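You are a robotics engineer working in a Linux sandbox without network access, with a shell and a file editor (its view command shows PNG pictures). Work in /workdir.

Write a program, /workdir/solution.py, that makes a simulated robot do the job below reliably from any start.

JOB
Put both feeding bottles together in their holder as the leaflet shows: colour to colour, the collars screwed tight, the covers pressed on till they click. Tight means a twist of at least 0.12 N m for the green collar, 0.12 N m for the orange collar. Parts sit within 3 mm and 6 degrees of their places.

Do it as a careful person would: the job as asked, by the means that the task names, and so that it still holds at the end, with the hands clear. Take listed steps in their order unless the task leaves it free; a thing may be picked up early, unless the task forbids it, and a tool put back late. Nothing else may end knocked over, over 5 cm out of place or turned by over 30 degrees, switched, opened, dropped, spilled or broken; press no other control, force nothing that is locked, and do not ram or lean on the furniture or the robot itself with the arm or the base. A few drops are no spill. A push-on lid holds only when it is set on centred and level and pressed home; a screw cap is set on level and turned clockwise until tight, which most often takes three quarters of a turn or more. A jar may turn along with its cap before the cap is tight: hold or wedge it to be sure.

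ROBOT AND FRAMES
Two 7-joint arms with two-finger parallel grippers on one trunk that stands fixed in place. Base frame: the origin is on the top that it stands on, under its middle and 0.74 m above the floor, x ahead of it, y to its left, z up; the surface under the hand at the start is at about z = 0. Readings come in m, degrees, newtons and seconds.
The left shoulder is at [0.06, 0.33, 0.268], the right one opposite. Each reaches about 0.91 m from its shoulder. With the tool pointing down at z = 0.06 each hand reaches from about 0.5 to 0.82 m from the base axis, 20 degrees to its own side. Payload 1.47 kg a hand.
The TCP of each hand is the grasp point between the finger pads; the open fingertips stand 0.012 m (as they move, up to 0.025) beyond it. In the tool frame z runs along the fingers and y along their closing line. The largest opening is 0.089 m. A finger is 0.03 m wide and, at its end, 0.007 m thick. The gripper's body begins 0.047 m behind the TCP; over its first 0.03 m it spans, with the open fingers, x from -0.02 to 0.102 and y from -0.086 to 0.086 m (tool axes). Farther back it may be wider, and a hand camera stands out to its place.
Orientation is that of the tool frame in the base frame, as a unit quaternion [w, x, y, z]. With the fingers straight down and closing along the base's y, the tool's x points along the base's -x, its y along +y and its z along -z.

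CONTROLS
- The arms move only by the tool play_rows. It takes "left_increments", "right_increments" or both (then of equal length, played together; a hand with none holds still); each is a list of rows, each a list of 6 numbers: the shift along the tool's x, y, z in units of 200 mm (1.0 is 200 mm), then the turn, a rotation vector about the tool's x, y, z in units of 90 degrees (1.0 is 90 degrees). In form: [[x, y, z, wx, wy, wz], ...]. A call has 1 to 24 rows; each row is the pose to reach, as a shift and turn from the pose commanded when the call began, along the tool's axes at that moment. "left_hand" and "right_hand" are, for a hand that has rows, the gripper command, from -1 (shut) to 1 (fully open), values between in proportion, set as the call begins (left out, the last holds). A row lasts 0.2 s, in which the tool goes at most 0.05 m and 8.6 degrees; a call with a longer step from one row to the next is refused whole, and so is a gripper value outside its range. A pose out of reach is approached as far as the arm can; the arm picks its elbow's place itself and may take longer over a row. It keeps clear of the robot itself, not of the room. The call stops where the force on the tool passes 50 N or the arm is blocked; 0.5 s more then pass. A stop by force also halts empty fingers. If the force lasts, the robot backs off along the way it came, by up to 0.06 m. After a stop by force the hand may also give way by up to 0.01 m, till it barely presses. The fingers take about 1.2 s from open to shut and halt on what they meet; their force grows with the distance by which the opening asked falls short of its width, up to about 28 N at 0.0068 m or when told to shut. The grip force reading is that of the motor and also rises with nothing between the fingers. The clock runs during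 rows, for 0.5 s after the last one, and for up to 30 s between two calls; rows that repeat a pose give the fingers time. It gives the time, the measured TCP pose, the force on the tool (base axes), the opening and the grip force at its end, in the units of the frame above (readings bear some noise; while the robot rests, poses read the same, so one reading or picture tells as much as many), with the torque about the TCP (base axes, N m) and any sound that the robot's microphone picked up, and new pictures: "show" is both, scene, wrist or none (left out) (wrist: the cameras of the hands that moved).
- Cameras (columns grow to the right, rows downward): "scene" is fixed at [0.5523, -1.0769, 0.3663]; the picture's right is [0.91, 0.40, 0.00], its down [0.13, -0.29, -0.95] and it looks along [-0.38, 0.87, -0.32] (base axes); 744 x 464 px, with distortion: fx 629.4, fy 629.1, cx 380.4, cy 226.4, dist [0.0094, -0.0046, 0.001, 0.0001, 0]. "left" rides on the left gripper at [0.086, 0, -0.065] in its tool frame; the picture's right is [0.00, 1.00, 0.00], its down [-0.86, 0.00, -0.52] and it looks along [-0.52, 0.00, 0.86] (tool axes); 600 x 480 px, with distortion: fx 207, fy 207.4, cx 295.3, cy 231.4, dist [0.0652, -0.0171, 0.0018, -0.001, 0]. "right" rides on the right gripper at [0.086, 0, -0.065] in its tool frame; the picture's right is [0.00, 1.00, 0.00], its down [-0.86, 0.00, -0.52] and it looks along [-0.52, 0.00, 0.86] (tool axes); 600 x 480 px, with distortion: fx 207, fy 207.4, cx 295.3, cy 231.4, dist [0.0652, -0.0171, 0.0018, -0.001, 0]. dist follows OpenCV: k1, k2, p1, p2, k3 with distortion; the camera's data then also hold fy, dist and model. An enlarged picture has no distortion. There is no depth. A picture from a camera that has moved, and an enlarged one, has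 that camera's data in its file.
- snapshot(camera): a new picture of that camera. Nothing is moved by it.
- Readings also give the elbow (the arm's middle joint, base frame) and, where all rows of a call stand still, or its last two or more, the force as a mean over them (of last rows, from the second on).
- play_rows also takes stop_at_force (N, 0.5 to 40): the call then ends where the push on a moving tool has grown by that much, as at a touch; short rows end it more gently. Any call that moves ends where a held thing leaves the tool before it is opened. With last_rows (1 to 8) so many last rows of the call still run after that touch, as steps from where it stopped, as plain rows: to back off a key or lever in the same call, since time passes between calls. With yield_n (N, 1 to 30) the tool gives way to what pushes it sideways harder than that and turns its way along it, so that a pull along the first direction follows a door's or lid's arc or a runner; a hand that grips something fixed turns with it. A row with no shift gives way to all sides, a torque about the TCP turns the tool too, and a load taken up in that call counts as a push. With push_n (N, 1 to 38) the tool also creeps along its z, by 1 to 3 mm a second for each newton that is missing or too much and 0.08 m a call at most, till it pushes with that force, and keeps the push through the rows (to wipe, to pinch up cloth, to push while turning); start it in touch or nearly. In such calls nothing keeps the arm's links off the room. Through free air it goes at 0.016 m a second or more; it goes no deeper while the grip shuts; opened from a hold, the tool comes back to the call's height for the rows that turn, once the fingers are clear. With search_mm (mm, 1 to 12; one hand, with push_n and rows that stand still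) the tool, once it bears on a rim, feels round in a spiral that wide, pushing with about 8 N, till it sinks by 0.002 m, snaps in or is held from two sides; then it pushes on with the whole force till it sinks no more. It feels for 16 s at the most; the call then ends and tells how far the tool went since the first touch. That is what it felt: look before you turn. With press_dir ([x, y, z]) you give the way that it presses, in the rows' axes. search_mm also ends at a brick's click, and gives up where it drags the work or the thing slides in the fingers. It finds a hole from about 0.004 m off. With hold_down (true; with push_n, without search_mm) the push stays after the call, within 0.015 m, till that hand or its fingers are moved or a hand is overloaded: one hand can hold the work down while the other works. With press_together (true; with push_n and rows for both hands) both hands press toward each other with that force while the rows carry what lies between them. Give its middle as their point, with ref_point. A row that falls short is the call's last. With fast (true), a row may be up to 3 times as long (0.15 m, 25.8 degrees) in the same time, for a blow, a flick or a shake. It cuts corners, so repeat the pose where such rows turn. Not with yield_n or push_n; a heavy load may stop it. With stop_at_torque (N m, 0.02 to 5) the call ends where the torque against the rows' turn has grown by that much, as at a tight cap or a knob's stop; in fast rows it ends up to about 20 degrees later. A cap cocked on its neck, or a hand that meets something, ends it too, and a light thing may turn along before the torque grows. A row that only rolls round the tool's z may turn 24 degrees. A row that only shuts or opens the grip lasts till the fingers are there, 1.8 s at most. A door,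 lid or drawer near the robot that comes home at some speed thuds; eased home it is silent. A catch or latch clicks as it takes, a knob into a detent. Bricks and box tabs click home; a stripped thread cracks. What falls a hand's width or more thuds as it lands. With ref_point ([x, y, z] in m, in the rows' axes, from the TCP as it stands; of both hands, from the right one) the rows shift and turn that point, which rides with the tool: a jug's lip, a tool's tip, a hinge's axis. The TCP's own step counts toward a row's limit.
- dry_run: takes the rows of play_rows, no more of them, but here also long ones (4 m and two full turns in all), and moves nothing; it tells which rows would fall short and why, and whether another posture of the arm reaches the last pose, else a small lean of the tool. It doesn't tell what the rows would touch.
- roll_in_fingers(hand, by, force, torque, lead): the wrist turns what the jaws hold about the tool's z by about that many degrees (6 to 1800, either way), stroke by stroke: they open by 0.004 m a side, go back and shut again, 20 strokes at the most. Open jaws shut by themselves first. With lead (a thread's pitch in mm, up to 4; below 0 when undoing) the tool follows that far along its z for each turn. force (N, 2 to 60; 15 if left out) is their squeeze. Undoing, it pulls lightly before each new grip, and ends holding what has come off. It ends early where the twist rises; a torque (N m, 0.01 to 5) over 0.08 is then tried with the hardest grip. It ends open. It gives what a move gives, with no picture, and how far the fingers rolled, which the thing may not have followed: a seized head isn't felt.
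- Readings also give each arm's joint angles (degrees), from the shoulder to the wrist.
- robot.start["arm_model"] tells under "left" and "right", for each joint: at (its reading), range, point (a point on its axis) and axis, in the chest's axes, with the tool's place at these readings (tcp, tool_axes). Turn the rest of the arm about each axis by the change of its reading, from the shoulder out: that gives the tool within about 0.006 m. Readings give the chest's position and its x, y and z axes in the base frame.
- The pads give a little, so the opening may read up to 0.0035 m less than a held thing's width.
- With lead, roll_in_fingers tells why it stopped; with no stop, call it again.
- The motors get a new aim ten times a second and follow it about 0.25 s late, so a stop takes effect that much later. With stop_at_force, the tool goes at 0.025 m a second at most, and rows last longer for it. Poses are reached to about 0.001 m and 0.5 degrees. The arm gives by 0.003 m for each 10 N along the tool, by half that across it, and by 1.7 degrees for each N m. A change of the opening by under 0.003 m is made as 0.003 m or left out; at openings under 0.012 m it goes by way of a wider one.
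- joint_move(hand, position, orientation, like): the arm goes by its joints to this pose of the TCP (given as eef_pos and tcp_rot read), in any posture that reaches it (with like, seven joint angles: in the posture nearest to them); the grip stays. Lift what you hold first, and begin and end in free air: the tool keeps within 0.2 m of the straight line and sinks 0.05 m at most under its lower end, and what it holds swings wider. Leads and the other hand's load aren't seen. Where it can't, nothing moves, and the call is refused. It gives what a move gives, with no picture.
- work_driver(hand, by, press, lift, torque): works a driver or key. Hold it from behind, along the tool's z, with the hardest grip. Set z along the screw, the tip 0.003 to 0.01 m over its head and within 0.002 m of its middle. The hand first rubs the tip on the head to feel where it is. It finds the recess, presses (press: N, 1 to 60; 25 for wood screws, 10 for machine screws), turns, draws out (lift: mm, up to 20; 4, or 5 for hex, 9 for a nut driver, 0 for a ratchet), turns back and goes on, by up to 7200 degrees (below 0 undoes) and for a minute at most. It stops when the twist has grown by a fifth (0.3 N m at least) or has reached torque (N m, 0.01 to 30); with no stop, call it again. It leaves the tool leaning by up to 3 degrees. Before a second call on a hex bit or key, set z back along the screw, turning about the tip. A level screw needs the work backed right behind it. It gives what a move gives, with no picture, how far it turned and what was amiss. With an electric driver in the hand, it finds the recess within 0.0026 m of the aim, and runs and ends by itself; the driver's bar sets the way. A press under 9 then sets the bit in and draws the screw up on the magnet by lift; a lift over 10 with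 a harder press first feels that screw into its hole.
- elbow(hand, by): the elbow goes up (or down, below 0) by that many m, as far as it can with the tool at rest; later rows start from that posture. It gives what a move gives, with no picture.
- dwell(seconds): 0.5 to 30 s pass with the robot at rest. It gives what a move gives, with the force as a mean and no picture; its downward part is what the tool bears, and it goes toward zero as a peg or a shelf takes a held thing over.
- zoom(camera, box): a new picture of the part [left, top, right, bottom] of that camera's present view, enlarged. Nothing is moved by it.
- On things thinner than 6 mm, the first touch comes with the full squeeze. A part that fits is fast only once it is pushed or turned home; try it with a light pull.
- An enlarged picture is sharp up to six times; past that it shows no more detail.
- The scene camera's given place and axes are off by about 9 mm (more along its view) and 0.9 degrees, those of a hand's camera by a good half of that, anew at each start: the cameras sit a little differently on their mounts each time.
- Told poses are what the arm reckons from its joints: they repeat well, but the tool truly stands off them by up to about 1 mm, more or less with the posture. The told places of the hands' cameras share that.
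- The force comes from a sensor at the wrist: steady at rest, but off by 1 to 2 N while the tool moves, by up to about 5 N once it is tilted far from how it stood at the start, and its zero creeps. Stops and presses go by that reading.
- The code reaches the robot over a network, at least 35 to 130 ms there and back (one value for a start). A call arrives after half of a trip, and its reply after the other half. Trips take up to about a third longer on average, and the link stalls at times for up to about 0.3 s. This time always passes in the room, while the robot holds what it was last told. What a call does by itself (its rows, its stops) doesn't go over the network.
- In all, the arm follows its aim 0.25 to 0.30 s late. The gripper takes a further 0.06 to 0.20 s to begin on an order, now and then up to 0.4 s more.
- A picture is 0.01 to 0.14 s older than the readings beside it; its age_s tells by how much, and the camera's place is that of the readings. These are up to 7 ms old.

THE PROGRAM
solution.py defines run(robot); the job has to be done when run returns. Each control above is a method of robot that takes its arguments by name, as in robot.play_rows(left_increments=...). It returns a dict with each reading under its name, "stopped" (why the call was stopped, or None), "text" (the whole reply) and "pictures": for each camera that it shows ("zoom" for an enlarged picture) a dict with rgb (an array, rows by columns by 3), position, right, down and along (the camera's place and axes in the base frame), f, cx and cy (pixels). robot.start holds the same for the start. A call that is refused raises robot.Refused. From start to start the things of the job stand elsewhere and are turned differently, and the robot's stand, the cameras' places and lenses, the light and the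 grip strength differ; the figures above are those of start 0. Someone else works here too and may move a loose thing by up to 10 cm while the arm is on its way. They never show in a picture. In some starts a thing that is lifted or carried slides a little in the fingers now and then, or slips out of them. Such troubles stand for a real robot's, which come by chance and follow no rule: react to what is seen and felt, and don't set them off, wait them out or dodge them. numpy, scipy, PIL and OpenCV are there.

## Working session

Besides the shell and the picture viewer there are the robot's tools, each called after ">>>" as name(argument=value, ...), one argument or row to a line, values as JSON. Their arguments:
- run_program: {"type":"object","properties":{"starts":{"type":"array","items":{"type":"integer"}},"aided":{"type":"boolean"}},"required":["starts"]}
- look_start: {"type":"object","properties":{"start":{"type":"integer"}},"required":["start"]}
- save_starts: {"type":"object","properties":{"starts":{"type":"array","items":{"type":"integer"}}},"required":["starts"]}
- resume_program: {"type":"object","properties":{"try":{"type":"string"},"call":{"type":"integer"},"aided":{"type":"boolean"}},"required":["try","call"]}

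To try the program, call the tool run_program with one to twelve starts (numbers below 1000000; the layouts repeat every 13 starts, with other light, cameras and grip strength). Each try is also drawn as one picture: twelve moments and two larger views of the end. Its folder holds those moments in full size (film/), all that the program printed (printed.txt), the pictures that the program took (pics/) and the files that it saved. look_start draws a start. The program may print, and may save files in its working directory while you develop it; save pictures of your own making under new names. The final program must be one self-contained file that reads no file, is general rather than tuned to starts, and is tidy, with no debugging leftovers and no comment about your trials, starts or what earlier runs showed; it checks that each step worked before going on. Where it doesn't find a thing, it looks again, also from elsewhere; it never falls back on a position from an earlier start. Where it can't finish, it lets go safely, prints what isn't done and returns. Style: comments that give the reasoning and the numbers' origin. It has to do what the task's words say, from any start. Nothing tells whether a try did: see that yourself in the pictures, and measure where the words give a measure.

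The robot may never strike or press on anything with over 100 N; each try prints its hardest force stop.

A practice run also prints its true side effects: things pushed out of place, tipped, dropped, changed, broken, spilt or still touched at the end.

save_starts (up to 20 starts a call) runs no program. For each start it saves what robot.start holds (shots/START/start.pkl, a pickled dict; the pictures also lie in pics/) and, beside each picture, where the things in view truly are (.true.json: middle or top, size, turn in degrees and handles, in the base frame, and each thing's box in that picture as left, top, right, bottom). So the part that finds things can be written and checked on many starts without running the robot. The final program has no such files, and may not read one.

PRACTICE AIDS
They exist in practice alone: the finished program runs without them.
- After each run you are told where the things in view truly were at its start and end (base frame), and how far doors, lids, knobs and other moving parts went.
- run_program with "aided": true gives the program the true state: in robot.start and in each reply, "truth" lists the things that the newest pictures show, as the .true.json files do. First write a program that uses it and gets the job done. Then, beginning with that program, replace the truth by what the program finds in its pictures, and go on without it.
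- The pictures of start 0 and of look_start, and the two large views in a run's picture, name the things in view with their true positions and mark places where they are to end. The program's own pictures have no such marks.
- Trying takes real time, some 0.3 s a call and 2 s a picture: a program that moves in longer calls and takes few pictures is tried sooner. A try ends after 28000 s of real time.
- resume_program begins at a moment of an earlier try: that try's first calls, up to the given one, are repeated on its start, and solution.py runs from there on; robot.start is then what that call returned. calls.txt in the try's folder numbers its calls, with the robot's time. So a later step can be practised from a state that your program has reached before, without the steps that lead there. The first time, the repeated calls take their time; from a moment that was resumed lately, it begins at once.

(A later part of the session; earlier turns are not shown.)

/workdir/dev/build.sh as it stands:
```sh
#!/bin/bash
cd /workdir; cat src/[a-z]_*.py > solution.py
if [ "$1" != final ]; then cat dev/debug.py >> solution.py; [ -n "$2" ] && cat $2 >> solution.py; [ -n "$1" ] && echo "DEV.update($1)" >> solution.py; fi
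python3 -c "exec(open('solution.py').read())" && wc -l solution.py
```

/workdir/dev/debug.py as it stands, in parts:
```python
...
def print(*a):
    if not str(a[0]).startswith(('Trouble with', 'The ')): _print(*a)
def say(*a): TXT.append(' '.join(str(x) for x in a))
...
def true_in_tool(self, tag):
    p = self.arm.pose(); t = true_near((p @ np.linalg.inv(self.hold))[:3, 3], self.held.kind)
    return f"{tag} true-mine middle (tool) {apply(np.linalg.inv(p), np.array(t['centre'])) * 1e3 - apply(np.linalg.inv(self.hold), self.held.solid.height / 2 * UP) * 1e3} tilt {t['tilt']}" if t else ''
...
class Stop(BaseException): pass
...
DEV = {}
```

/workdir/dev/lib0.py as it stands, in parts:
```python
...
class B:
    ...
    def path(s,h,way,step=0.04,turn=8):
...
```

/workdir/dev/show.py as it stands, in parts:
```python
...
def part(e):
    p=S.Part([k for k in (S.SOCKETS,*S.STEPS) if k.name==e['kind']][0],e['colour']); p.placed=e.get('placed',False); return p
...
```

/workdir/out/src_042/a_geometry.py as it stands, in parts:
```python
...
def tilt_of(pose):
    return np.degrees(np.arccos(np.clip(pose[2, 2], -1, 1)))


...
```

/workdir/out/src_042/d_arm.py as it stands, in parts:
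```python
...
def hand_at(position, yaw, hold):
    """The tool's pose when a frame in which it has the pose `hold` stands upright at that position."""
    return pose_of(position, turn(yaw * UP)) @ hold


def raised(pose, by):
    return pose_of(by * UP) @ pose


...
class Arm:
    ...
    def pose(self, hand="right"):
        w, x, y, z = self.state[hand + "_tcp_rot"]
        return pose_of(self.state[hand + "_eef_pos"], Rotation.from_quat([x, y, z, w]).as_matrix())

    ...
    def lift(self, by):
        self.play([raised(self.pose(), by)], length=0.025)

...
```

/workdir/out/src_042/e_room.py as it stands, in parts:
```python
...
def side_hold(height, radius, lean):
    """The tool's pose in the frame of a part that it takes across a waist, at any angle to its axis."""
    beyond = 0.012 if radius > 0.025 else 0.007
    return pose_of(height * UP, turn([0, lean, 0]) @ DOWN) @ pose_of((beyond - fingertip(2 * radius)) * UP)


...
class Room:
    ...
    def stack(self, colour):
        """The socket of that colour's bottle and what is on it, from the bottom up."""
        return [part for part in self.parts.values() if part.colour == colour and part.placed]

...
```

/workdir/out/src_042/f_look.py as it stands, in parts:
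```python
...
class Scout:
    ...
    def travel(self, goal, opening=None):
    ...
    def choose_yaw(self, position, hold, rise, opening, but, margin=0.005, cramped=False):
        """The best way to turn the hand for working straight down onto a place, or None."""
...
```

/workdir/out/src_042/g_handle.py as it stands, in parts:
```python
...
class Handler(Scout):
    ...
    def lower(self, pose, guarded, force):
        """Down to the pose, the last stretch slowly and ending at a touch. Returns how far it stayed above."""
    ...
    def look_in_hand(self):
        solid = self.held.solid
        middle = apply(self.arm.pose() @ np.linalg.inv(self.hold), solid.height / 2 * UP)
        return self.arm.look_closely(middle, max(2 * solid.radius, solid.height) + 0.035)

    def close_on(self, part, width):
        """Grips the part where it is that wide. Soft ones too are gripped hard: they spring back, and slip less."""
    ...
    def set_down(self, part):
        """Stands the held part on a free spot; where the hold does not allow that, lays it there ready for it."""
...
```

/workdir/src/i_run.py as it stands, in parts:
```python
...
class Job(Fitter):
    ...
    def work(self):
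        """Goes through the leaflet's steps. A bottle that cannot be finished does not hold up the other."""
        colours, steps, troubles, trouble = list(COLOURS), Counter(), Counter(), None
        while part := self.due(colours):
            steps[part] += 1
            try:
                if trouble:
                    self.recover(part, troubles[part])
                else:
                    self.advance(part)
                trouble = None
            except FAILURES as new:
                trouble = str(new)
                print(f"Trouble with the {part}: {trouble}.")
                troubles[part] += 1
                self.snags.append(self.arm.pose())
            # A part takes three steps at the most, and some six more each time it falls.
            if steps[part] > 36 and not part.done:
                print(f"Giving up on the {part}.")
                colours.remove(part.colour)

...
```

>>> resume_program(
  try="048_start114",
  call=142,
  aided=true,
)

```text
start 114: the program ran to its end; ended at 151 s after 13 calls; force stops 0; side effects: none; picture: runs/049_start114/film.png
truly, at the start (base frame, m): bottle holder middle [0.249, -0.301, 0.017], turned -52.0 degrees; green feeding bottle middle [0.181, -0.104, 0.056], turned -45.0 degrees; vent tube middle [0.338, -0.211, 0.059], turned -28.0 degrees; teat middle [0.083, -0.21, 0.021], turned -39.0 degrees; orange feeding bottle middle [0.488, -0.379, 0.056], turned -25.0 degrees; vent tube middle [0.4, -0.244, 0.059], turned -28.0 degrees; teat middle [0.345, -0.409, 0.021], turned -55.0 degrees; green collar middle [0.006, -0.175, 0.011], turned 30.0 degrees; green teat cover middle [0.176, 0.0, 0.023], turned 49.0 degrees; orange collar middle [0.331, -0.594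, 0.011], turned 56.0 degrees; orange teat cover middle [0.38, -0.481, 0.023], turned 35.0 degrees; feeding bottle leaflet middle [0.481, -0.085, 0.133], turned -48.0 degrees; drying stand middle [0.369, -0.228, 0.022], turned -28.0 degrees
truly, at the end (base frame, m): bottle holder middle [0.249, -0.301, 0.017], turned -52.0 degrees; green feeding bottle middle [0.216, -0.258, 0.064], turned -36.0 degrees; vent tube middle [0.215, -0.257, 0.083], turned -10.0 degrees; teat middle [0.231, -0.25, 0.147], turned -75.0 degrees; orange feeding bottle middle [0.283, -0.345, 0.064], turned -22.0 degrees; vent tube middle [0.283, -0.345, 0.083], turned -43.0 degrees; teat middle [0.345, -0.409, 0.021], turned -55.0 degrees; green collar middle [0.006, -0.175, 0.011], turned 30.0 degrees; green teat cover middle [0.176, 0.0, 0.023], turned 49.0 degrees; orange collar middle [0.331, -0.594, 0.011], turned 56.0 degrees; orange teat cover middle [0.38, -0.481, 0.023], turned 35.0 degrees; drying stand middle [0.369, -0.228, 0.022], turned -28.0 degrees; feeding bottle leaflet middle [0.481, -0.085, 0.133], turned -48.0 degrees; tea set leaflet middle [0.257, 0.54, 0.133], turned 135.0 degrees
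 0, 'foot_top_z': [0.0, 0.042]}
dwell clock 147.9 pos [ 218.  -256.3  164.5] w 0.0272 gf 0.1 F [0.4, -0.1, 0.4] None
    c {'name': 'green feeding bottle', 'centre': [0.216, -0.258, 0.064], 'size': [0.052, 0.052, 0.112], 'yaw': -36.0, 'tilt': 0, 'foot_top_z': [0.008, 0.12]}
    c {'name': 'vent tube', 'centre': [0.215, -0.257, 0.083], 'size': [0.035, 0.035, 0.101], 'yaw': -10.0, 'tilt': 0, 'foot_top_z': [0.032, 0.133]}
    c {'name': 'teat', 'centre': [0.231, -0.25, 0.147], 'size': [0.035, 0.035, 0.042], 'yaw': -75.0, 'tilt': 31, 'foot_top_z': [0.119, 0.175]}
    c {'name': 'vent tube', 'centre': [0.283, -0.345, 0.083], 'size': [0.035, 0.035, 0.101], 'yaw': -43.0, 'tilt': 0, 'foot_top_z': [0.032, 0.133]}
    c {'name': 'teat', 'centre': [0.345, -0.409, 0.021], 'size': [0.035, 0.035, 0.042], 'yaw': -55.0, 'tilt': 0, 'foot_top_z': [0.0, 0.042]}
open2 clock 149.3 pos [ 218.  -256.3  164.4] w 0.0412 gf 0.0 F [0.3, -0.2, 0.3] None
    d {'name': 'green feeding bottle', 'centre': [0.216, -0.258, 0.064], 'size': [0.052, 0.052, 0.112], 'yaw': -36.0, 'tilt': 0, 'foot_top_z': [0.008, 0.12]}
    d {'name': 'vent tube', 'centre': [0.215, -0.257, 0.083], 'size': [0.035, 0.035, 0.101], 'yaw': -10.0, 'tilt': 0, 'foot_top_z': [0.032, 0.133]}
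    d {'name': 'teat', 'centre': [0.231, -0.25, 0.147], 'size': [0.035, 0.035, 0.042], 'yaw': -75.0, 'tilt': 31, 'foot_top_z': [0.119, 0.175]}
    d {'name': 'vent tube', 'centre': [0.283, -0.345, 0.083], 'size': [0.035, 0.035, 0.101], 'yaw': -43.0, 'tilt': 0, 'foot_top_z': [0.032, 0.133]}
    d {'name': 'teat', 'centre': [0.345, -0.409, 0.021], 'size': [0.035, 0.035, 0.042], 'yaw': -55.0, 'tilt': 0, 'foot_top_z': [0.0, 0.042]}
lift clock 150.7 pos [ 217.3 -256.6  221.6] w 0.0412 gf 0.1 F [0.3, -0.2, 0.2] None
    e {'name': 'green feeding bottle', 'centre': [0.216, -0.258, 0.064], 'size': [0.052, 0.052, 0.112], 'yaw': -36.0, 'tilt': 0, 'foot_top_z': [0.008, 0.12]}
    e {'name': 'vent tube', 'centre': [0.215, -0.257, 0.083], 'size': [0.035, 0.035, 0.101], 'yaw': -10.0, 'tilt': 0, 'foot_top_z': [0.032, 0.133]}
    e {'name': 'teat', 'centre': [0.231, -0.25, 0.147], 'size': [0.035, 0.035, 0.042], 'yaw': -75.0, 'tilt': 31, 'foot_top_z': [0.119, 0.175]}
    e {'name': 'vent tube', 'centre': [0.283, -0.345, 0.083], 'size': [0.035, 0.035, 0.101], 'yaw': -43.0, 'tilt': 0, 'foot_top_z': [0.032, 0.133]}
    e {'name': 'teat', 'centre': [0.345, -0.409, 0.021], 'size': [0.035, 0.035, 0.042], 'yaw': -55.0, 'tilt': 0, 'foot_top_z': [0.0, 0.042]}
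```

```bash
cd /workdir && grep -vE "green feeding|0.283, -0.345|0.345, -0.409" runs/049_start114/printed.txt | cut -c1-170 | head -20; python3 - <<'E'
from PIL import Image, ImageDraw
import glob,os
fs=sorted(glob.glob('runs/049_start114/pics/*zoom.png'))[-7:]
out=Image.new('RGB',(1400,560))
for i,f in enumerate(fs):
    im=Image.open(f).convert('RGB').resize((350,280))
    ImageDraw.Draw(im).text((3,3),os.path.basename(f),fill=(255,0,0))
    out.paste(im,(i%4*350,i//4*280))
out.save('out/m1.png')
E
```

```text
[[ 0.817  0.422 -0.393]
 [ 0.377 -0.907 -0.189]
 [-0.436  0.006 -0.9  ]]
start clock 143.0 pos [ 218.  -256.3  164.5] w 0.0179 gf 27.6 F [0.1, -0.3, 1.6] stopped in row 3 (right hand): the force on the tool changed by as much as was asked; the
    a {'name': 'vent tube', 'centre': [0.216, -0.257, 0.083], 'size': [0.035, 0.035, 0.101], 'yaw': -10.0, 'tilt': 0, 'foot_top_z': [0.032, 0.133]}
    a {'name': 'teat', 'centre': [0.22, -0.255, 0.154], 'size': [0.035, 0.035, 0.042], 'yaw': -80.0, 'tilt': 5, 'foot_top_z': [0.131, 0.176]}
open1 clock 144.2 pos [ 218.  -256.3  164.4] w 0.0272 gf 0.1 F [0.4, -0.1, 0.3] None
    b {'name': 'vent tube', 'centre': [0.215, -0.257, 0.083], 'size': [0.035, 0.035, 0.101], 'yaw': -10.0, 'tilt': 0, 'foot_top_z': [0.032, 0.133]}
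    b {'name': 'teat', 'centre': [0.231, -0.25, 0.147], 'size': [0.035, 0.035, 0.042], 'yaw': -75.0, 'tilt': 31, 'foot_top_z': [0.119, 0.175]}
dwell clock 145.4 pos [ 218.  -256.3  164.5] w 0.0272 gf 0.1 F [0.4, -0.3, 0.4] None
    c {'name': 'vent tube', 'centre': [0.215, -0.257, 0.083], 'size': [0.035, 0.035, 0.101], 'yaw': -10.0, 'tilt': 0, 'foot_top_z': [0.032, 0.133]}
    c {'name': 'teat', 'centre': [0.231, -0.25, 0.147], 'size': [0.035, 0.035, 0.042], 'yaw': -75.0, 'tilt': 31, 'foot_top_z': [0.119, 0.175]}
dwell clock 146.7 pos [ 218.  -256.3  164.5] w 0.0272 gf 0.1 F [0.3, -0.3, 0.4] None
    c {'name': 'vent tube', 'centre': [0.215, -0.257, 0.083], 'size': [0.035, 0.035, 0.101], 'yaw': -10.0, 'tilt': 0, 'foot_top_z': [0.032, 0.133]}
    c {'name': 'teat', 'centre': [0.231, -0.25, 0.147], 'size': [0.035, 0.035, 0.042], 'yaw': -75.0, 'tilt': 31, 'foot_top_z': [0.119, 0.175]}
dwell clock 147.9 pos [ 218.  -256.3  164.5] w 0.0272 gf 0.1 F [0.4, -0.1, 0.4] None
    c {'name': 'vent tube', 'centre': [0.215, -0.257, 0.083], 'size': [0.035, 0.035, 0.101], 'yaw': -10.0, 'tilt': 0, 'foot_top_z': [0.032, 0.133]}
    c {'name': 'teat', 'centre': [0.231, -0.25, 0.147], 'size': [0.035, 0.035, 0.042], 'yaw': -75.0, 'tilt': 31, 'foot_top_z': [0.119, 0.175]}
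open2 clock 149.3 pos [ 218.  -256.3  164.4] w 0.0412 gf 0.0 F [0.3, -0.2, 0.3] None
    d {'name': 'vent tube', 'centre': [0.215, -0.257, 0.083], 'size': [0.035, 0.035, 0.101], 'yaw': -10.0, 'tilt': 0, 'foot_top_z': [0.032, 0.133]}
```

View /workdir/out/m1.png

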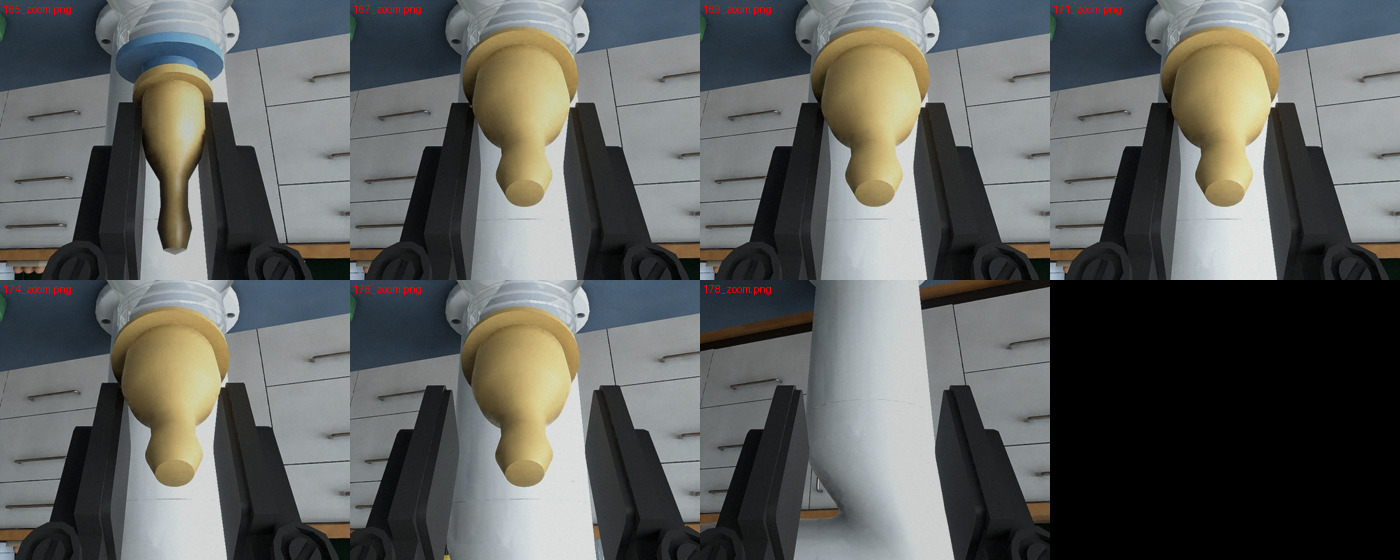

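```bash
cd /workdir; cat dev/debug.py | head -120; grep -n -A8 "teat of the green" runs/046_start101/log.txt | cut -c1-200 | head -40
```

```text
# ======== development wrapper (not in the final file)
import pickle, time, traceback
LOG = []; TXT = []; N = dict(call=0, pic=0, truth=[], depth=0)
np.set_printoptions(precision=1, suppress=True, linewidth=200)
_print = print
def print(*a):
    if not str(a[0]).startswith(('Trouble with', 'The ')): _print(*a)
def say(*a): TXT.append(' '.join(str(x) for x in a))
def true_near(p, kind=None):
    c = [(np.linalg.norm(np.array([*t['centre'][:2], t['foot_top_z'][0]]) - p), i) for i, t in enumerate(N['truth'])
         if kind is None or t['name'].endswith(kind.name.replace('socket', 'holder'))]
    return N['truth'][min(c)[1]] if c else None
def true_off(p, kind):
    t = true_near(p, kind)
    if t is None: return ''
    q = np.array([*t['centre'][:2], t['foot_top_z'][0]])
    if kind is SOCKETS: q = min((q + g * 0.055 * heading(t['yaw']) for g in (-1, 1)), key=lambda x: apart(x, p))
    return f"err={(p - q) * 1e3} tilt={t['tilt']}"
_call = Arm.call
def call(self, control, **k):
    N['call'] += 1
    try: r = _call(self, control, **k)
    except Dropped:
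        say(f"    #{N['call']} t={self.state['clock']} DROP at p={self.pose()[:3,3]*1e3} w={self.opening*1e3:.1f} heard={self.state.get('heard')}"); raise
    if r.get('truth'): N['truth'] = r['truth']
    for c in r.get('pictures', {}).values(): N['pic'] += 1; c['n'] = N['pic']
    if control not in ('dry_run', 'zoom', 'snapshot'):
        p = self.pose(); o = {a: (np.round(b, 2).tolist() if a != 'right_increments' else len(b)) for a, b in k.items() if a in ('right_increments', 'right_hand', 'push_n', 'stop_at_force', 'yield_n', 'search_mm')}
        ex = [l[:110] for l in r['text'].split('\n') if not l.startswith(('left_', 'right_', 'clock', 'chest')) and 'joints allow' not in l]
        say(f"    #{N['call']} t={r['clock']} {list(o.values())} p={p[:3,3]*1e3} tw={wrap(bearing(p[:3,0])-bearing(p[:3,3]-BASE)):.0f} ln={180-tilt_of(p):.1f} F={r['right_ft_force']} T={r['right_wrist_torque'][2]} w={r['right_width']*1e3:.1f} g={r['right_grip_force']} e={r['right_elbow'][2]*1e3:.0f}", ex or '', r.get('heard') or '')
    elif control == 'dry_run' and 'fall short' in r['text']: say(f"    #{N['call']} dry:", r['text'][r['text'].find('fall short'):][10:130])
    return r
Arm.call = call
_vi = View.__init__
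def vi(self, picture, error, opening): _vi(self, picture, error, opening); self.n = picture.get('n')
View.__init__ = vi
def vrec(v): return dict(n=v.n, error=v.error, opening=v.opening, call=N['call'], truth=N['truth'])
_fs = fit_standing
def fit_standing(views, solid, position, reach, hidden=None):
    q, s = _fs(views, solid, position, reach, hidden); N['fit'] = (views, position, q, s); N.setdefault('fits', []).append(N['fit']); N['fits'] = N['fits'][-3:]; return q, s
def wrap_method(name, after=None):
    f = getattr(Job, name)
    def g(self, *a, **k):
        if after is None: say(f"{name} {' '.join(str(x) for x in a if isinstance(x, (Part, str)))} #{N['call']}")
        r = None
        try:
            r = f(self, *a, **k); return r
        except Trouble as t:
            if not getattr(t, 'said', 0): say('  TROUBLE', t); t.said = 1
            raise
        finally:
            if after: after(self, r, *a)
    setattr(Job, name, g)
def a_measure(self, r, part, *a):
    views, p0, q, s = N['fit']
    if views[0].n != N['pic']: return
    say(f"  measure {part} pic{views[0].n} moved={(q-p0)[:2]*1e3} score={s:.2f}", true_off(q, part.kind))
    LOG.append(dict(vrec(views[0]), what='measure', kind=part.kind.name, colour=part.colour, placed=part.placed, p0=p0, q=q, score=s))
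def a_stack(self, r, colour):
    fs = [f for f in N['fits'] if f[0] and f[0][0].n == N['pic']]
    if not fs: return
    top = self.room.stack(colour)[-1]; views, p0, q, s = fs[0]
    say(f"  stack {top} pic{N['pic']} moved={(q-p0)[:2]*1e3} scores={[round(float(f[3]), 2) for f in fs]} top={(fs[1][2]-q)[:2]*1e3 if len(fs) > 1 else ''}", true_off(at_height(q, top.position[2]), top.kind))
    LOG.append(dict(vrec(views[0]), what='measure', kind=top.kind.name, colour=colour, placed=True, p0=at_height(p0, top.position[2]), q=at_height(q, top.position[2]), score=s))
def true_in_tool(self, tag):
    p = self.arm.pose(); t = true_near((p @ np.linalg.inv(self.hold))[:3, 3], self.held.kind)
    return f"{tag} true-mine middle (tool) {apply(np.linalg.inv(p), np.array(t['centre'])) * 1e3 - apply(np.linalg.inv(self.hold), self.held.solid.height / 2 * UP) * 1e3} tilt {t['tilt']}" if t else ''
def a_hand(self, r):
    if self.held: say(f"  hold pic{N['pic']} hold={self.hold[:3,3]*1e3} exact={self.exact}", true_in_tool(self, ''))
_fa = Job.recognise
def recognise(self, part, views, point):
    t0 = time.process_time(); r = _fa(self, part, views, point); N['any'] = (views, point, r, time.process_time() - t0); return r
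Job.recognise = recognise
def a_inspect(self, r, part, point):
    if r is None: return
    if 'any' not in N: return say('  inspect: no views', point * 1e3)
    views, _, (pose, s), dt = N.pop('any')
    if pose is None: return say('  inspect: nothing at', point * 1e3, [v.n for v in views], [(t['centre'], t['tilt']) for t in N['truth'] if t['name'].endswith(part.kind.name)])
    mid = apply(pose, part.solid.height / 2 * UP); t = true_near(mid, part.kind)
    say(f"  inspect {part} pics{[v.n for v in views]} at {point*1e3} -> mid {mid*1e3} tilt {tilt_of(pose):.0f} to {bearing(pose[:3,2]):.0f} s={s:.2f} {dt:.0f}s", f"true {np.array(t['centre'])*1e3} tilt {t['tilt']}" if t else '')
    for v in views: LOG.append(dict(vrec(v), what='inspect', kind=part.kind.name, colour=part.colour, point=point, fit=pose, score=s, others=[(o.kind.name, o.pose) for o in self.room.standing([part])], leaflet=self.room.leaflet))
def a_find(self, r, views):
    say('  found', [f"{p.kind.name[:3]}{p.colour[0]} {np.round(p.position[:2]*1e3).astype(int).tolist()}" for p in self.room.standing() if not p.placed or p.kind is SOCKETS], 'missing', [str(m) for m in self.room.parts.values() if m.pose is None])
    LOG.append(dict(what='survey', views=[vrec(v) for v in views], parts=[(o.kind.name, o.colour, o.pose, o.placed) for o in self.room.parts.values()]))
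def a_cal(self, r, c): say('  camera', self.arm.camera_error[:3, 3] * 1e3, np.round(difference(np.eye(4), self.arm.camera_error)[1], 2).tolist())
for n_, a_ in (('measure', a_measure), ('check_stack', a_stack), ('check_hold', a_hand), ('inspect', a_inspect), ('find_all', a_find), ('calibrate_camera', a_cal)): wrap_method(n_, a_)
for n_ in ('pick_standing', 'pick_fallen', 'shove_out', 'find_vent_in_hand', 'put', 'set_down', 'screw', 'press', 'look_round', 'search_for'): wrap_method(n_)
class Stop(BaseException): pass
STATES = {}
def dump_state(job):
    return dict(parts={(k.name, c): {a: b for a, b in vars(p).items() if a not in ('kind', 'solid')} for (k, c), p in job.room.parts.items()},
                leaflet=job.room.leaflet, pegs=job.room.pegs, error=job.arm.camera_error, lens={a: b for a, b in job.arm.lens.items() if a != 'rgb'},
                held=job.held and (job.held.kind.name, job.held.colour), hold=job.hold, exact=job.exact, width=job.width, outline=job.outline and dict(vars(job.outline)))
def load_state(robot, path, call):
    st = pickle.loads(pickle.load(open(path + '/states.pkl', 'rb'))[call]); lens = dict(st['lens'], rgb=np.zeros((480, 600, 3), np.uint8))
    robot.start.setdefault('pictures', {}).setdefault('right', lens)
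    job = Job(robot); job.arm.lens = lens; job.arm.camera_error = st['error']; job.room.leaflet = st['leaflet']; job.room.pegs = st['pegs']
    for (k, c), p in job.room.parts.items():
        vars(p).update(st['parts'][k.name, c])
        if st['held'] == (k.name, c): job.held = p
    job.hold, job.exact, job.width = st['hold'], st['exact'], st.get('width', 0)
    if st['outline']: job.outline = Outline.__new__(Outline); vars(job.outline).update(st['outline'])
    if 'right_eef_pos' not in robot.start: job.arm.call('dwell', seconds=0.5)
    return job
_adv = Job.advance
def advance(self, part):
    STATES[N['call']] = pickle.dumps(dump_state(self)); flush()
    if sum('TROUBLE' in l for l in TXT) > DEV.get('troubles', 4): raise Stop('troubles')
    if self.arm.state['clock'] > DEV.get('clock', 800): raise Stop('clock')
    if DEV.get('until') and DEV['until'](self, part): raise Stop('until')
    try:
        if DEV.get('hook') and DEV['hook'](self, part): return
        return _adv(self, part)
    except Trouble as t:
        if not getattr(t, 'said', 0): say('  TROUBLE', t); t.said = 1
        raise
    except Exception:
        say('  TROUBLE EXC', traceback.format_exc()[-900:]); raise
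107:pick_standing teat of the green bottle #131
108-    #132 t=150.3 [8, 0.24] p=[  85.1 -208.5  150. ] tw=-14 ln=25.9 F=[-0.1, 0.2, -0.1] T=0.01 w=54.8 g=0.0 e=493  
109:  measure teat of the green bottle pic36 moved=[-0.2  0.2] score=0.76 err=[ 0.6 -0.1  0. ] tilt=0
110-    #134 t=151.9 [4] p=[  83.9 -207.3   79.6] tw=-15 ln=26.5 F=[-0.3, 0.0, 0.0] T=0.02 w=54.8 g=0.0 e=527  
111-    #135 t=154.5 [10, 6] p=[  86.1 -207.2   33.3] tw=-14 ln=26.1 F=[-0.1, 0.1, 0.1] T=0.01 w=54.8 g=0.1 e=552  
112:  measure teat of the green bottle pic37 moved=[-0.6 -0.4] score=0.60 err=[ 0.  -0.5  0. ] tilt=0
113-    #137 t=156.3 [1, -1.0] p=[  86.  -207.3   33.3] tw=-14 ln=25.9 F=[-0.1, 0.2, 0.0] T=0.02 w=18.1 g=27.9 e=552  
114:put teat of the green bottle #138
115-    #140 t=159.8 [13] p=[ 217.6 -255.9  211.8] tw=-0 ln=25.7 F=[-0.3, 0.1, -0.3] T=0.01 w=18.1 g=28.4 e=534  
116-  stack vent tube of the green bottle pic39 moved=[0.1 0. ] scores=[0.66, 0.71] top=[-0. -0.] err=[-0.4  0.4  0. ] tilt=0
117-  hold pic40 hold=[ 5.4  0.  33.3] exact=True  true-mine middle (tool) [ 0.2 -0.9 -1.2] tilt 0
118-    #143 t=161.7 [3] p=[ 218.8 -255.9  176.1] tw=0 ln=25.9 F=[0.0, 0.2, 0.0] T=0.02 w=18.1 g=27.6 e=540  
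119-    #144 t=163.2 [3, 5] p=[ 218.4 -256.6  165.5] tw=-0 ln=25.9 F=[-0.1, -0.2, 0.7] T=0.0 w=18.1 g=28.1 e=541 ['stopped in row 3 (right hand): the force on the tool changed by as much as was asked;
120-    #145 t=164.4 [1, -0.37] p=[ 218.4 -256.6  165.4] tw=-0 ln=25.9 F=[0.1, 0.0, 0.0] T=0.01 w=27.4 g=0.0 e=541  
121-    #146 t=166.6 [] p=[ 218.4 -256.6  165.5] tw=-0 ln=25.9 F=[-0.1, 0.1, -0.1] T=0.02 w=27.4 g=0.0 e=541  
122-    #147 t=167.8 [1, -0.06] p=[ 218.4 -256.6  165.4] tw=-0 ln=25.9 F=[0.0, 0.2, -0.1] T=0.02 w=41.1 g=0.0 e=541  
--
124:  stack teat of the green bottle pic41 moved=[0.3 0.1] scores=[0.62, 0.64] top=[ 0. -0.] err=[-0.1  0.4  0. ] tilt=0
125-pick_standing teat of the orange bottle #151
126-    #152 t=171.2 [5, 0.24] p=[ 346.  -408.6  149.9] tw=15 ln=0.6 F=[-0.1, 0.1, 0.0] T=0.01 w=55.1 g=0.0 e=549  
127-  measure teat of the orange bottle pic42 moved=[-1.3 -0.2] score=0.78 err=[-0.1  0.6  0. ] tilt=0
128-    #154 t=172.8 [4] p=[ 345.2 -408.2   75.4] tw=15 ln=0.3 F=[-0.1, 0.1, 0.3] T=0.01 w=55.1 g=0.1 e=563  
129-    #155 t=175.4 [10, 6] p=[ 345.6 -408.1   29.6] tw=15 ln=0.3 F=[0.1, 0.2, 0.0] T=0.01 w=55.1 g=0.1 e=565  
130-  measure teat of the orange bottle pic43 moved=[-0.2  0.3] score=0.74 err=[-0.3  1.   0. ] tilt=0
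131-    #157 t=177.3 [1, -1.0] p=[ 345.6 -408.4   29.5] tw=15 ln=0.2 F=[-0.1, 0.1, -0.1] T=0.0 w=18.5 g=28.4 e=565  
132-put teat of the orange bottle #158
--
153:  stack teat of the green bottle pic51 moved=[-0.4  0.2] scores=[0.65, 0.7] top=[-0. -0.] err=[-0.5  0.6  0. ] tilt=0
154-  hold pic52 hold=[ 3.1  0.  29.3] exact=True  true-mine middle (tool) [ 0.2 -0.5 -0.5] tilt 0
155-    #184 t=205.1 [3] p=[ 216.8 -256.7  163.5] tw=0 ln=14.9 F=[-0.2, 0.2, 0.0] T=0.02 w=45.9 g=26.6 e=507  
156-    #185 t=206.5 [4, 5] p=[ 216.2 -257.2  144.9] tw=-0 ln=15.2 F=[-1.1, -0.2, 2.6] T=0.02 w=45.9 g=26.7 e=512  
157-    #186 t=207.7 [1, 0.39] p=[ 216.  -257.   143.7] tw=-0 ln=15.2 F=[-0.1, 0.3, 0.0] T=0.02 w=62.2 g=0.0 e=512  
158-    #187 t=208.7 [2] p=[ 216.2 -257.   184.3] tw=-0 ln=15.0 F=[-0.1, 0.1, -0.2] T=0.01 w=62.2 g=0.0 e=503  
159-  stack green collar pic53 moved=[-0.1  0.4] scores=[0.63, 0.54] top=[-0.4 -0.2] err=[-0.6 -0.  -1. ] tilt=0
160-screw green collar #188
161-    #190 t=211.6 [9, 0.36] p=[ 213.7 -258.4  200.7] tw=80 ln=0.4 F=[-0.1, 0.1, -0.1] T=0.01 w=62.2 g=0.1 e=405  
```

```bash
cd /workdir && cat > solution.py <<'E'
import numpy as np
from scipy.spatial.transform import Rotation
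def run(robot):
    s = robot.play_rows(right_increments=[[0]*6])
    w,x,y,z = s['right_tcp_rot']; R = Rotation.from_quat([x,y,z,w]).as_matrix(); p = np.array(s['right_eef_pos'])
    print('pos', p, 'w', s['right_width'], np.round(R,3).tolist())
    r = robot.zoom(camera='right', box=[200, 220, 400, 380])
    for t in r.get('truth', []):
        if t['name'] == 'teat' and np.linalg.norm(t['centre']-p) < 0.05: print(t['centre'], t['tilt'], t['foot_top_z'], 'in tool', np.round(R.T @ (t['centre']-p)*1e3,1))
E
```

```text
(no output)
```

>>> resume_program(
  try="048_start114",
  call=135,
  aided=true,
)

```text
start 114: the program ran to its end; ended at 137 s after 2 calls; force stops 0; side effects: wj teat green is still touched; picture: runs/050_start114/film.png
truly, at the start (base frame, m): bottle holder middle [0.249, -0.301, 0.017], turned -52.0 degrees; green feeding bottle middle [0.181, -0.104, 0.056], turned -45.0 degrees; vent tube middle [0.338, -0.211, 0.059], turned -28.0 degrees; teat middle [0.083, -0.21, 0.021], turned -39.0 degrees; orange feeding bottle middle [0.488, -0.379, 0.056], turned -25.0 degrees; vent tube middle [0.4, -0.244, 0.059], turned -28.0 degrees; teat middle [0.345, -0.409, 0.021], turned -55.0 degrees; green collar middle [0.006, -0.175, 0.011], turned 30.0 degrees; green teat cover middle [0.176, 0.0, 0.023], turned 49.0 degrees; orange collar middle [0.331, -0.594, 0.011], turned 56.0 degrees; orange teat cover middle [0.38, -0.481, 0.023], turned 35.0 degrees; feeding bottle leaflet middle [0.481, -0.085, 0.133], turned -48.0 degrees; drying stand middle [0.369, -0.228, 0.022], turned -28.0 degrees
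truly, at the end (base frame, m): bottle holder middle [0.249, -0.301, 0.017], turned -52.0 degrees; green feeding bottle middle [0.216, -0.258, 0.064], turned -36.0 degrees; vent tube middle [0.215, -0.257, 0.083], turned -10.0 degrees; teat middle [0.084, -0.211, 0.021], turned -40.0 degrees; orange feeding bottle middle [0.283, -0.345, 0.064], turned -22.0 degrees; vent tube middle [0.283, -0.345, 0.083], turned -43.0 degrees; teat middle [0.345, -0.409, 0.021], turned -55.0 degrees; green collar middle [0.006, -0.175, 0.011], turned 30.0 degrees; green teat cover middle [0.176, 0.0, 0.023], turned 49.0 degrees; orange collar middle [0.331, -0.594, 0.011], turned 56.0 degrees; orange teat cover middle [0.38, -0.481, 0.023], turned 35.0 degrees; drying stand middle [0.369, -0.228, 0.022], turned -28.0 degrees; tea set leaflet middle [0.257, 0.54, 0.133], turned 135.0 degrees; feeding bottle leaflet middle [0.481, -0.085, 0.133], turned -48.0 degrees
pos [ 0.0847 -0.2085  0.033 ] w 0.0179 [[0.389, 0.902, -0.186], [0.813, -0.431, -0.392], [-0.434, 0.001, -0.901]]
[0.084, -0.211, 0.021] 1 [0.0, 0.042] in tool [ 2.9  0.4 11.9]
```

>>> resume_program(
  try="048_start114",
  call=138,
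  aided=true,
)

```text
start 114: the program ran to its end; ended at 141 s after 2 calls; force stops 0; side effects: wj teat green is still touched; picture: runs/051_start114/film.png
truly, at the start (base frame, m): bottle holder middle [0.249, -0.301, 0.017], turned -52.0 degrees; green feeding bottle middle [0.181, -0.104, 0.056], turned -45.0 degrees; vent tube middle [0.338, -0.211, 0.059], turned -28.0 degrees; teat middle [0.083, -0.21, 0.021], turned -39.0 degrees; orange feeding bottle middle [0.488, -0.379, 0.056], turned -25.0 degrees; vent tube middle [0.4, -0.244, 0.059], turned -28.0 degrees; teat middle [0.345, -0.409, 0.021], turned -55.0 degrees; green collar middle [0.006, -0.175, 0.011], turned 30.0 degrees; green teat cover middle [0.176, 0.0, 0.023], turned 49.0 degrees; orange collar middle [0.331, -0.594, 0.011], turned 56.0 degrees; orange teat cover middle [0.38, -0.481, 0.023], turned 35.0 degrees; feeding bottle leaflet middle [0.481, -0.085, 0.133], turned -48.0 degrees; drying stand middle [0.369, -0.228, 0.022], turned -28.0 degrees
truly, at the end (base frame, m): bottle holder middle [0.249, -0.301, 0.017], turned -52.0 degrees; green feeding bottle middle [0.216, -0.258, 0.064], turned -36.0 degrees; vent tube middle [0.215, -0.257, 0.083], turned -10.0 degrees; teat middle [0.216, -0.259, 0.199], turned -80.0 degrees; orange feeding bottle middle [0.283, -0.345, 0.064], turned -22.0 degrees; vent tube middle [0.283, -0.345, 0.083], turned -43.0 degrees; teat middle [0.345, -0.409, 0.021], turned -55.0 degrees; green collar middle [0.006, -0.175, 0.011], turned 30.0 degrees; green teat cover middle [0.176, 0.0, 0.023], turned 49.0 degrees; orange collar middle [0.331, -0.594, 0.011], turned 56.0 degrees; orange teat cover middle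 [0.38, -0.481, 0.023], turned 35.0 degrees; drying stand middle [0.369, -0.228, 0.022], turned -28.0 degrees; feeding bottle leaflet middle [0.481, -0.085, 0.133], turned -48.0 degrees; tea set leaflet middle [0.257, 0.54, 0.133], turned 135.0 degrees
pos [ 0.218  -0.2575  0.211 ] w 0.0179 [[0.817, 0.417, -0.399], [0.375, -0.909, -0.183], [-0.439, -0.0, -0.899]]
[0.216, -0.259, 0.199] 1 [0.178, 0.22] in tool [ 3.1  0.5 11.9]
```

```bash
cd /workdir; cat > dev/x5.py <<'E'
CYC = dict(n=0, h=0.008, lean=26)
_due = Job.due
Job.due = lambda self, colours: _due(self, [c for c in colours if c == 'green'])
_plan = Job.plan_pick
def plan_pick(self, part):
    global LEANS
    keep = LEANS
    if part.kind is TEATS: LEANS = (CYC['lean'],) + keep
    try: return _plan(self, part)
    finally: LEANS = keep
Job.plan_pick = plan_pick
_sh = Job.seat_hold
Job.seat_hold = lambda self, part, hold: raised(hold, CYC['h']) if part.kind is TEATS else _sh(self, part, hold)
_ins = Job.insert
def insert(self, kind, goal):
    before = true_in_tool(self, '')
    _ins(self, kind, goal)
    if kind is TEATS:
        self.look_in_hand()
        say(f"AB h={CYC['h']*1e3} lean={180-tilt_of(self.arm.pose()):.0f} stop={bool(self.arm.state['stopped'])} short={(self.arm.pose()[2,3]-goal[2,3])*1e3:.1f} F={self.arm.state['right_ft_force'][2]}", before[25:], '->', true_in_tool(self, '')[25:])
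Job.insert = insert
def exp(self, part):
    teat = self.room.parts[TEATS, 'green']
    if not teat.placed or self.held: return
    if CYC['n'] >= DEV.get('cycles', 7): raise Stop('cycles')
    CYC['n'] += 1; CYC['h'] = DEV['heights'][CYC['n'] % len(DEV['heights'])]; CYC['lean'] = DEV['leans'][CYC['n'] // len(DEV['heights']) % len(DEV['leans'])]
    for lean in LEANS:
        hold = side_hold(0.036, 0.0062, lean)
        yaw = self.choose_yaw(teat.position, hold, 0.04, 0.03, self.room.stack('green'))
        if yaw is not None: break
    self.travel(raised(hand_at(teat.position, yaw, hold), 0.04), 0.03)
    self.lower(hand_at(teat.position, yaw, hold), 0.005, 6)
    self.hold = hold
    self.close_on(teat, 0.0124)
    teat.placed, self.exact = False, False
    self.arm.lift(0.03)
    self.set_down(teat)
    return True
E
sed -i 's/^            if steps\[part\] > 36/&/' src/*.py; dev/build.sh "troubles=8, clock=800, hook=exp, cycles=9, heights=(0.008, 0.0105), leans=(26, 32)" dev/x5.py && sed -i 's/steps\[part\] > 36/steps[part] > 99/' solution.py && python3 -c "import ast;ast.parse(open('solution.py').read())" && tail -30 solution.py
```

```text
2157 solution.py
    finally: LEANS = keep
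Job.plan_pick = plan_pick
_sh = Job.seat_hold
Job.seat_hold = lambda self, part, hold: raised(hold, CYC['h']) if part.kind is TEATS else _sh(self, part, hold)
_ins = Job.insert
def insert(self, kind, goal):
    before = true_in_tool(self, '')
    _ins(self, kind, goal)
    if kind is TEATS:
        self.look_in_hand()
        say(f"AB h={CYC['h']*1e3} lean={180-tilt_of(self.arm.pose()):.0f} stop={bool(self.arm.state['stopped'])} short={(self.arm.pose()[2,3]-goal[2,3])*1e3:.1f} F={self.arm.state['right_ft_force'][2]}", before[25:], '->', true_in_tool(self, '')[25:])
Job.insert = insert
def exp(self, part):
    teat = self.room.parts[TEATS, 'green']
    if not teat.placed or self.held: return
    if CYC['n'] >= DEV.get('cycles', 7): raise Stop('cycles')
    CYC['n'] += 1; CYC['h'] = DEV['heights'][CYC['n'] % len(DEV['heights'])]; CYC['lean'] = DEV['leans'][CYC['n'] // len(DEV['heights']) % len(DEV['leans'])]
    for lean in LEANS:
        hold = side_hold(0.036, 0.0062, lean)
        yaw = self.choose_yaw(teat.position, hold, 0.04, 0.03, self.room.stack('green'))
        if yaw is not None: break
    self.travel(raised(hand_at(teat.position, yaw, hold), 0.04), 0.03)
    self.lower(hand_at(teat.position, yaw, hold), 0.005, 6)
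    self.hold = hold
    self.close_on(teat, 0.0124)
    teat.placed, self.exact = False, False
    self.arm.lift(0.03)
    self.set_down(teat)
    return True
DEV.update(troubles=8, clock=800, hook=exp, cycles=9, heights=(0.008, 0.0105), leans=(26, 32))
```

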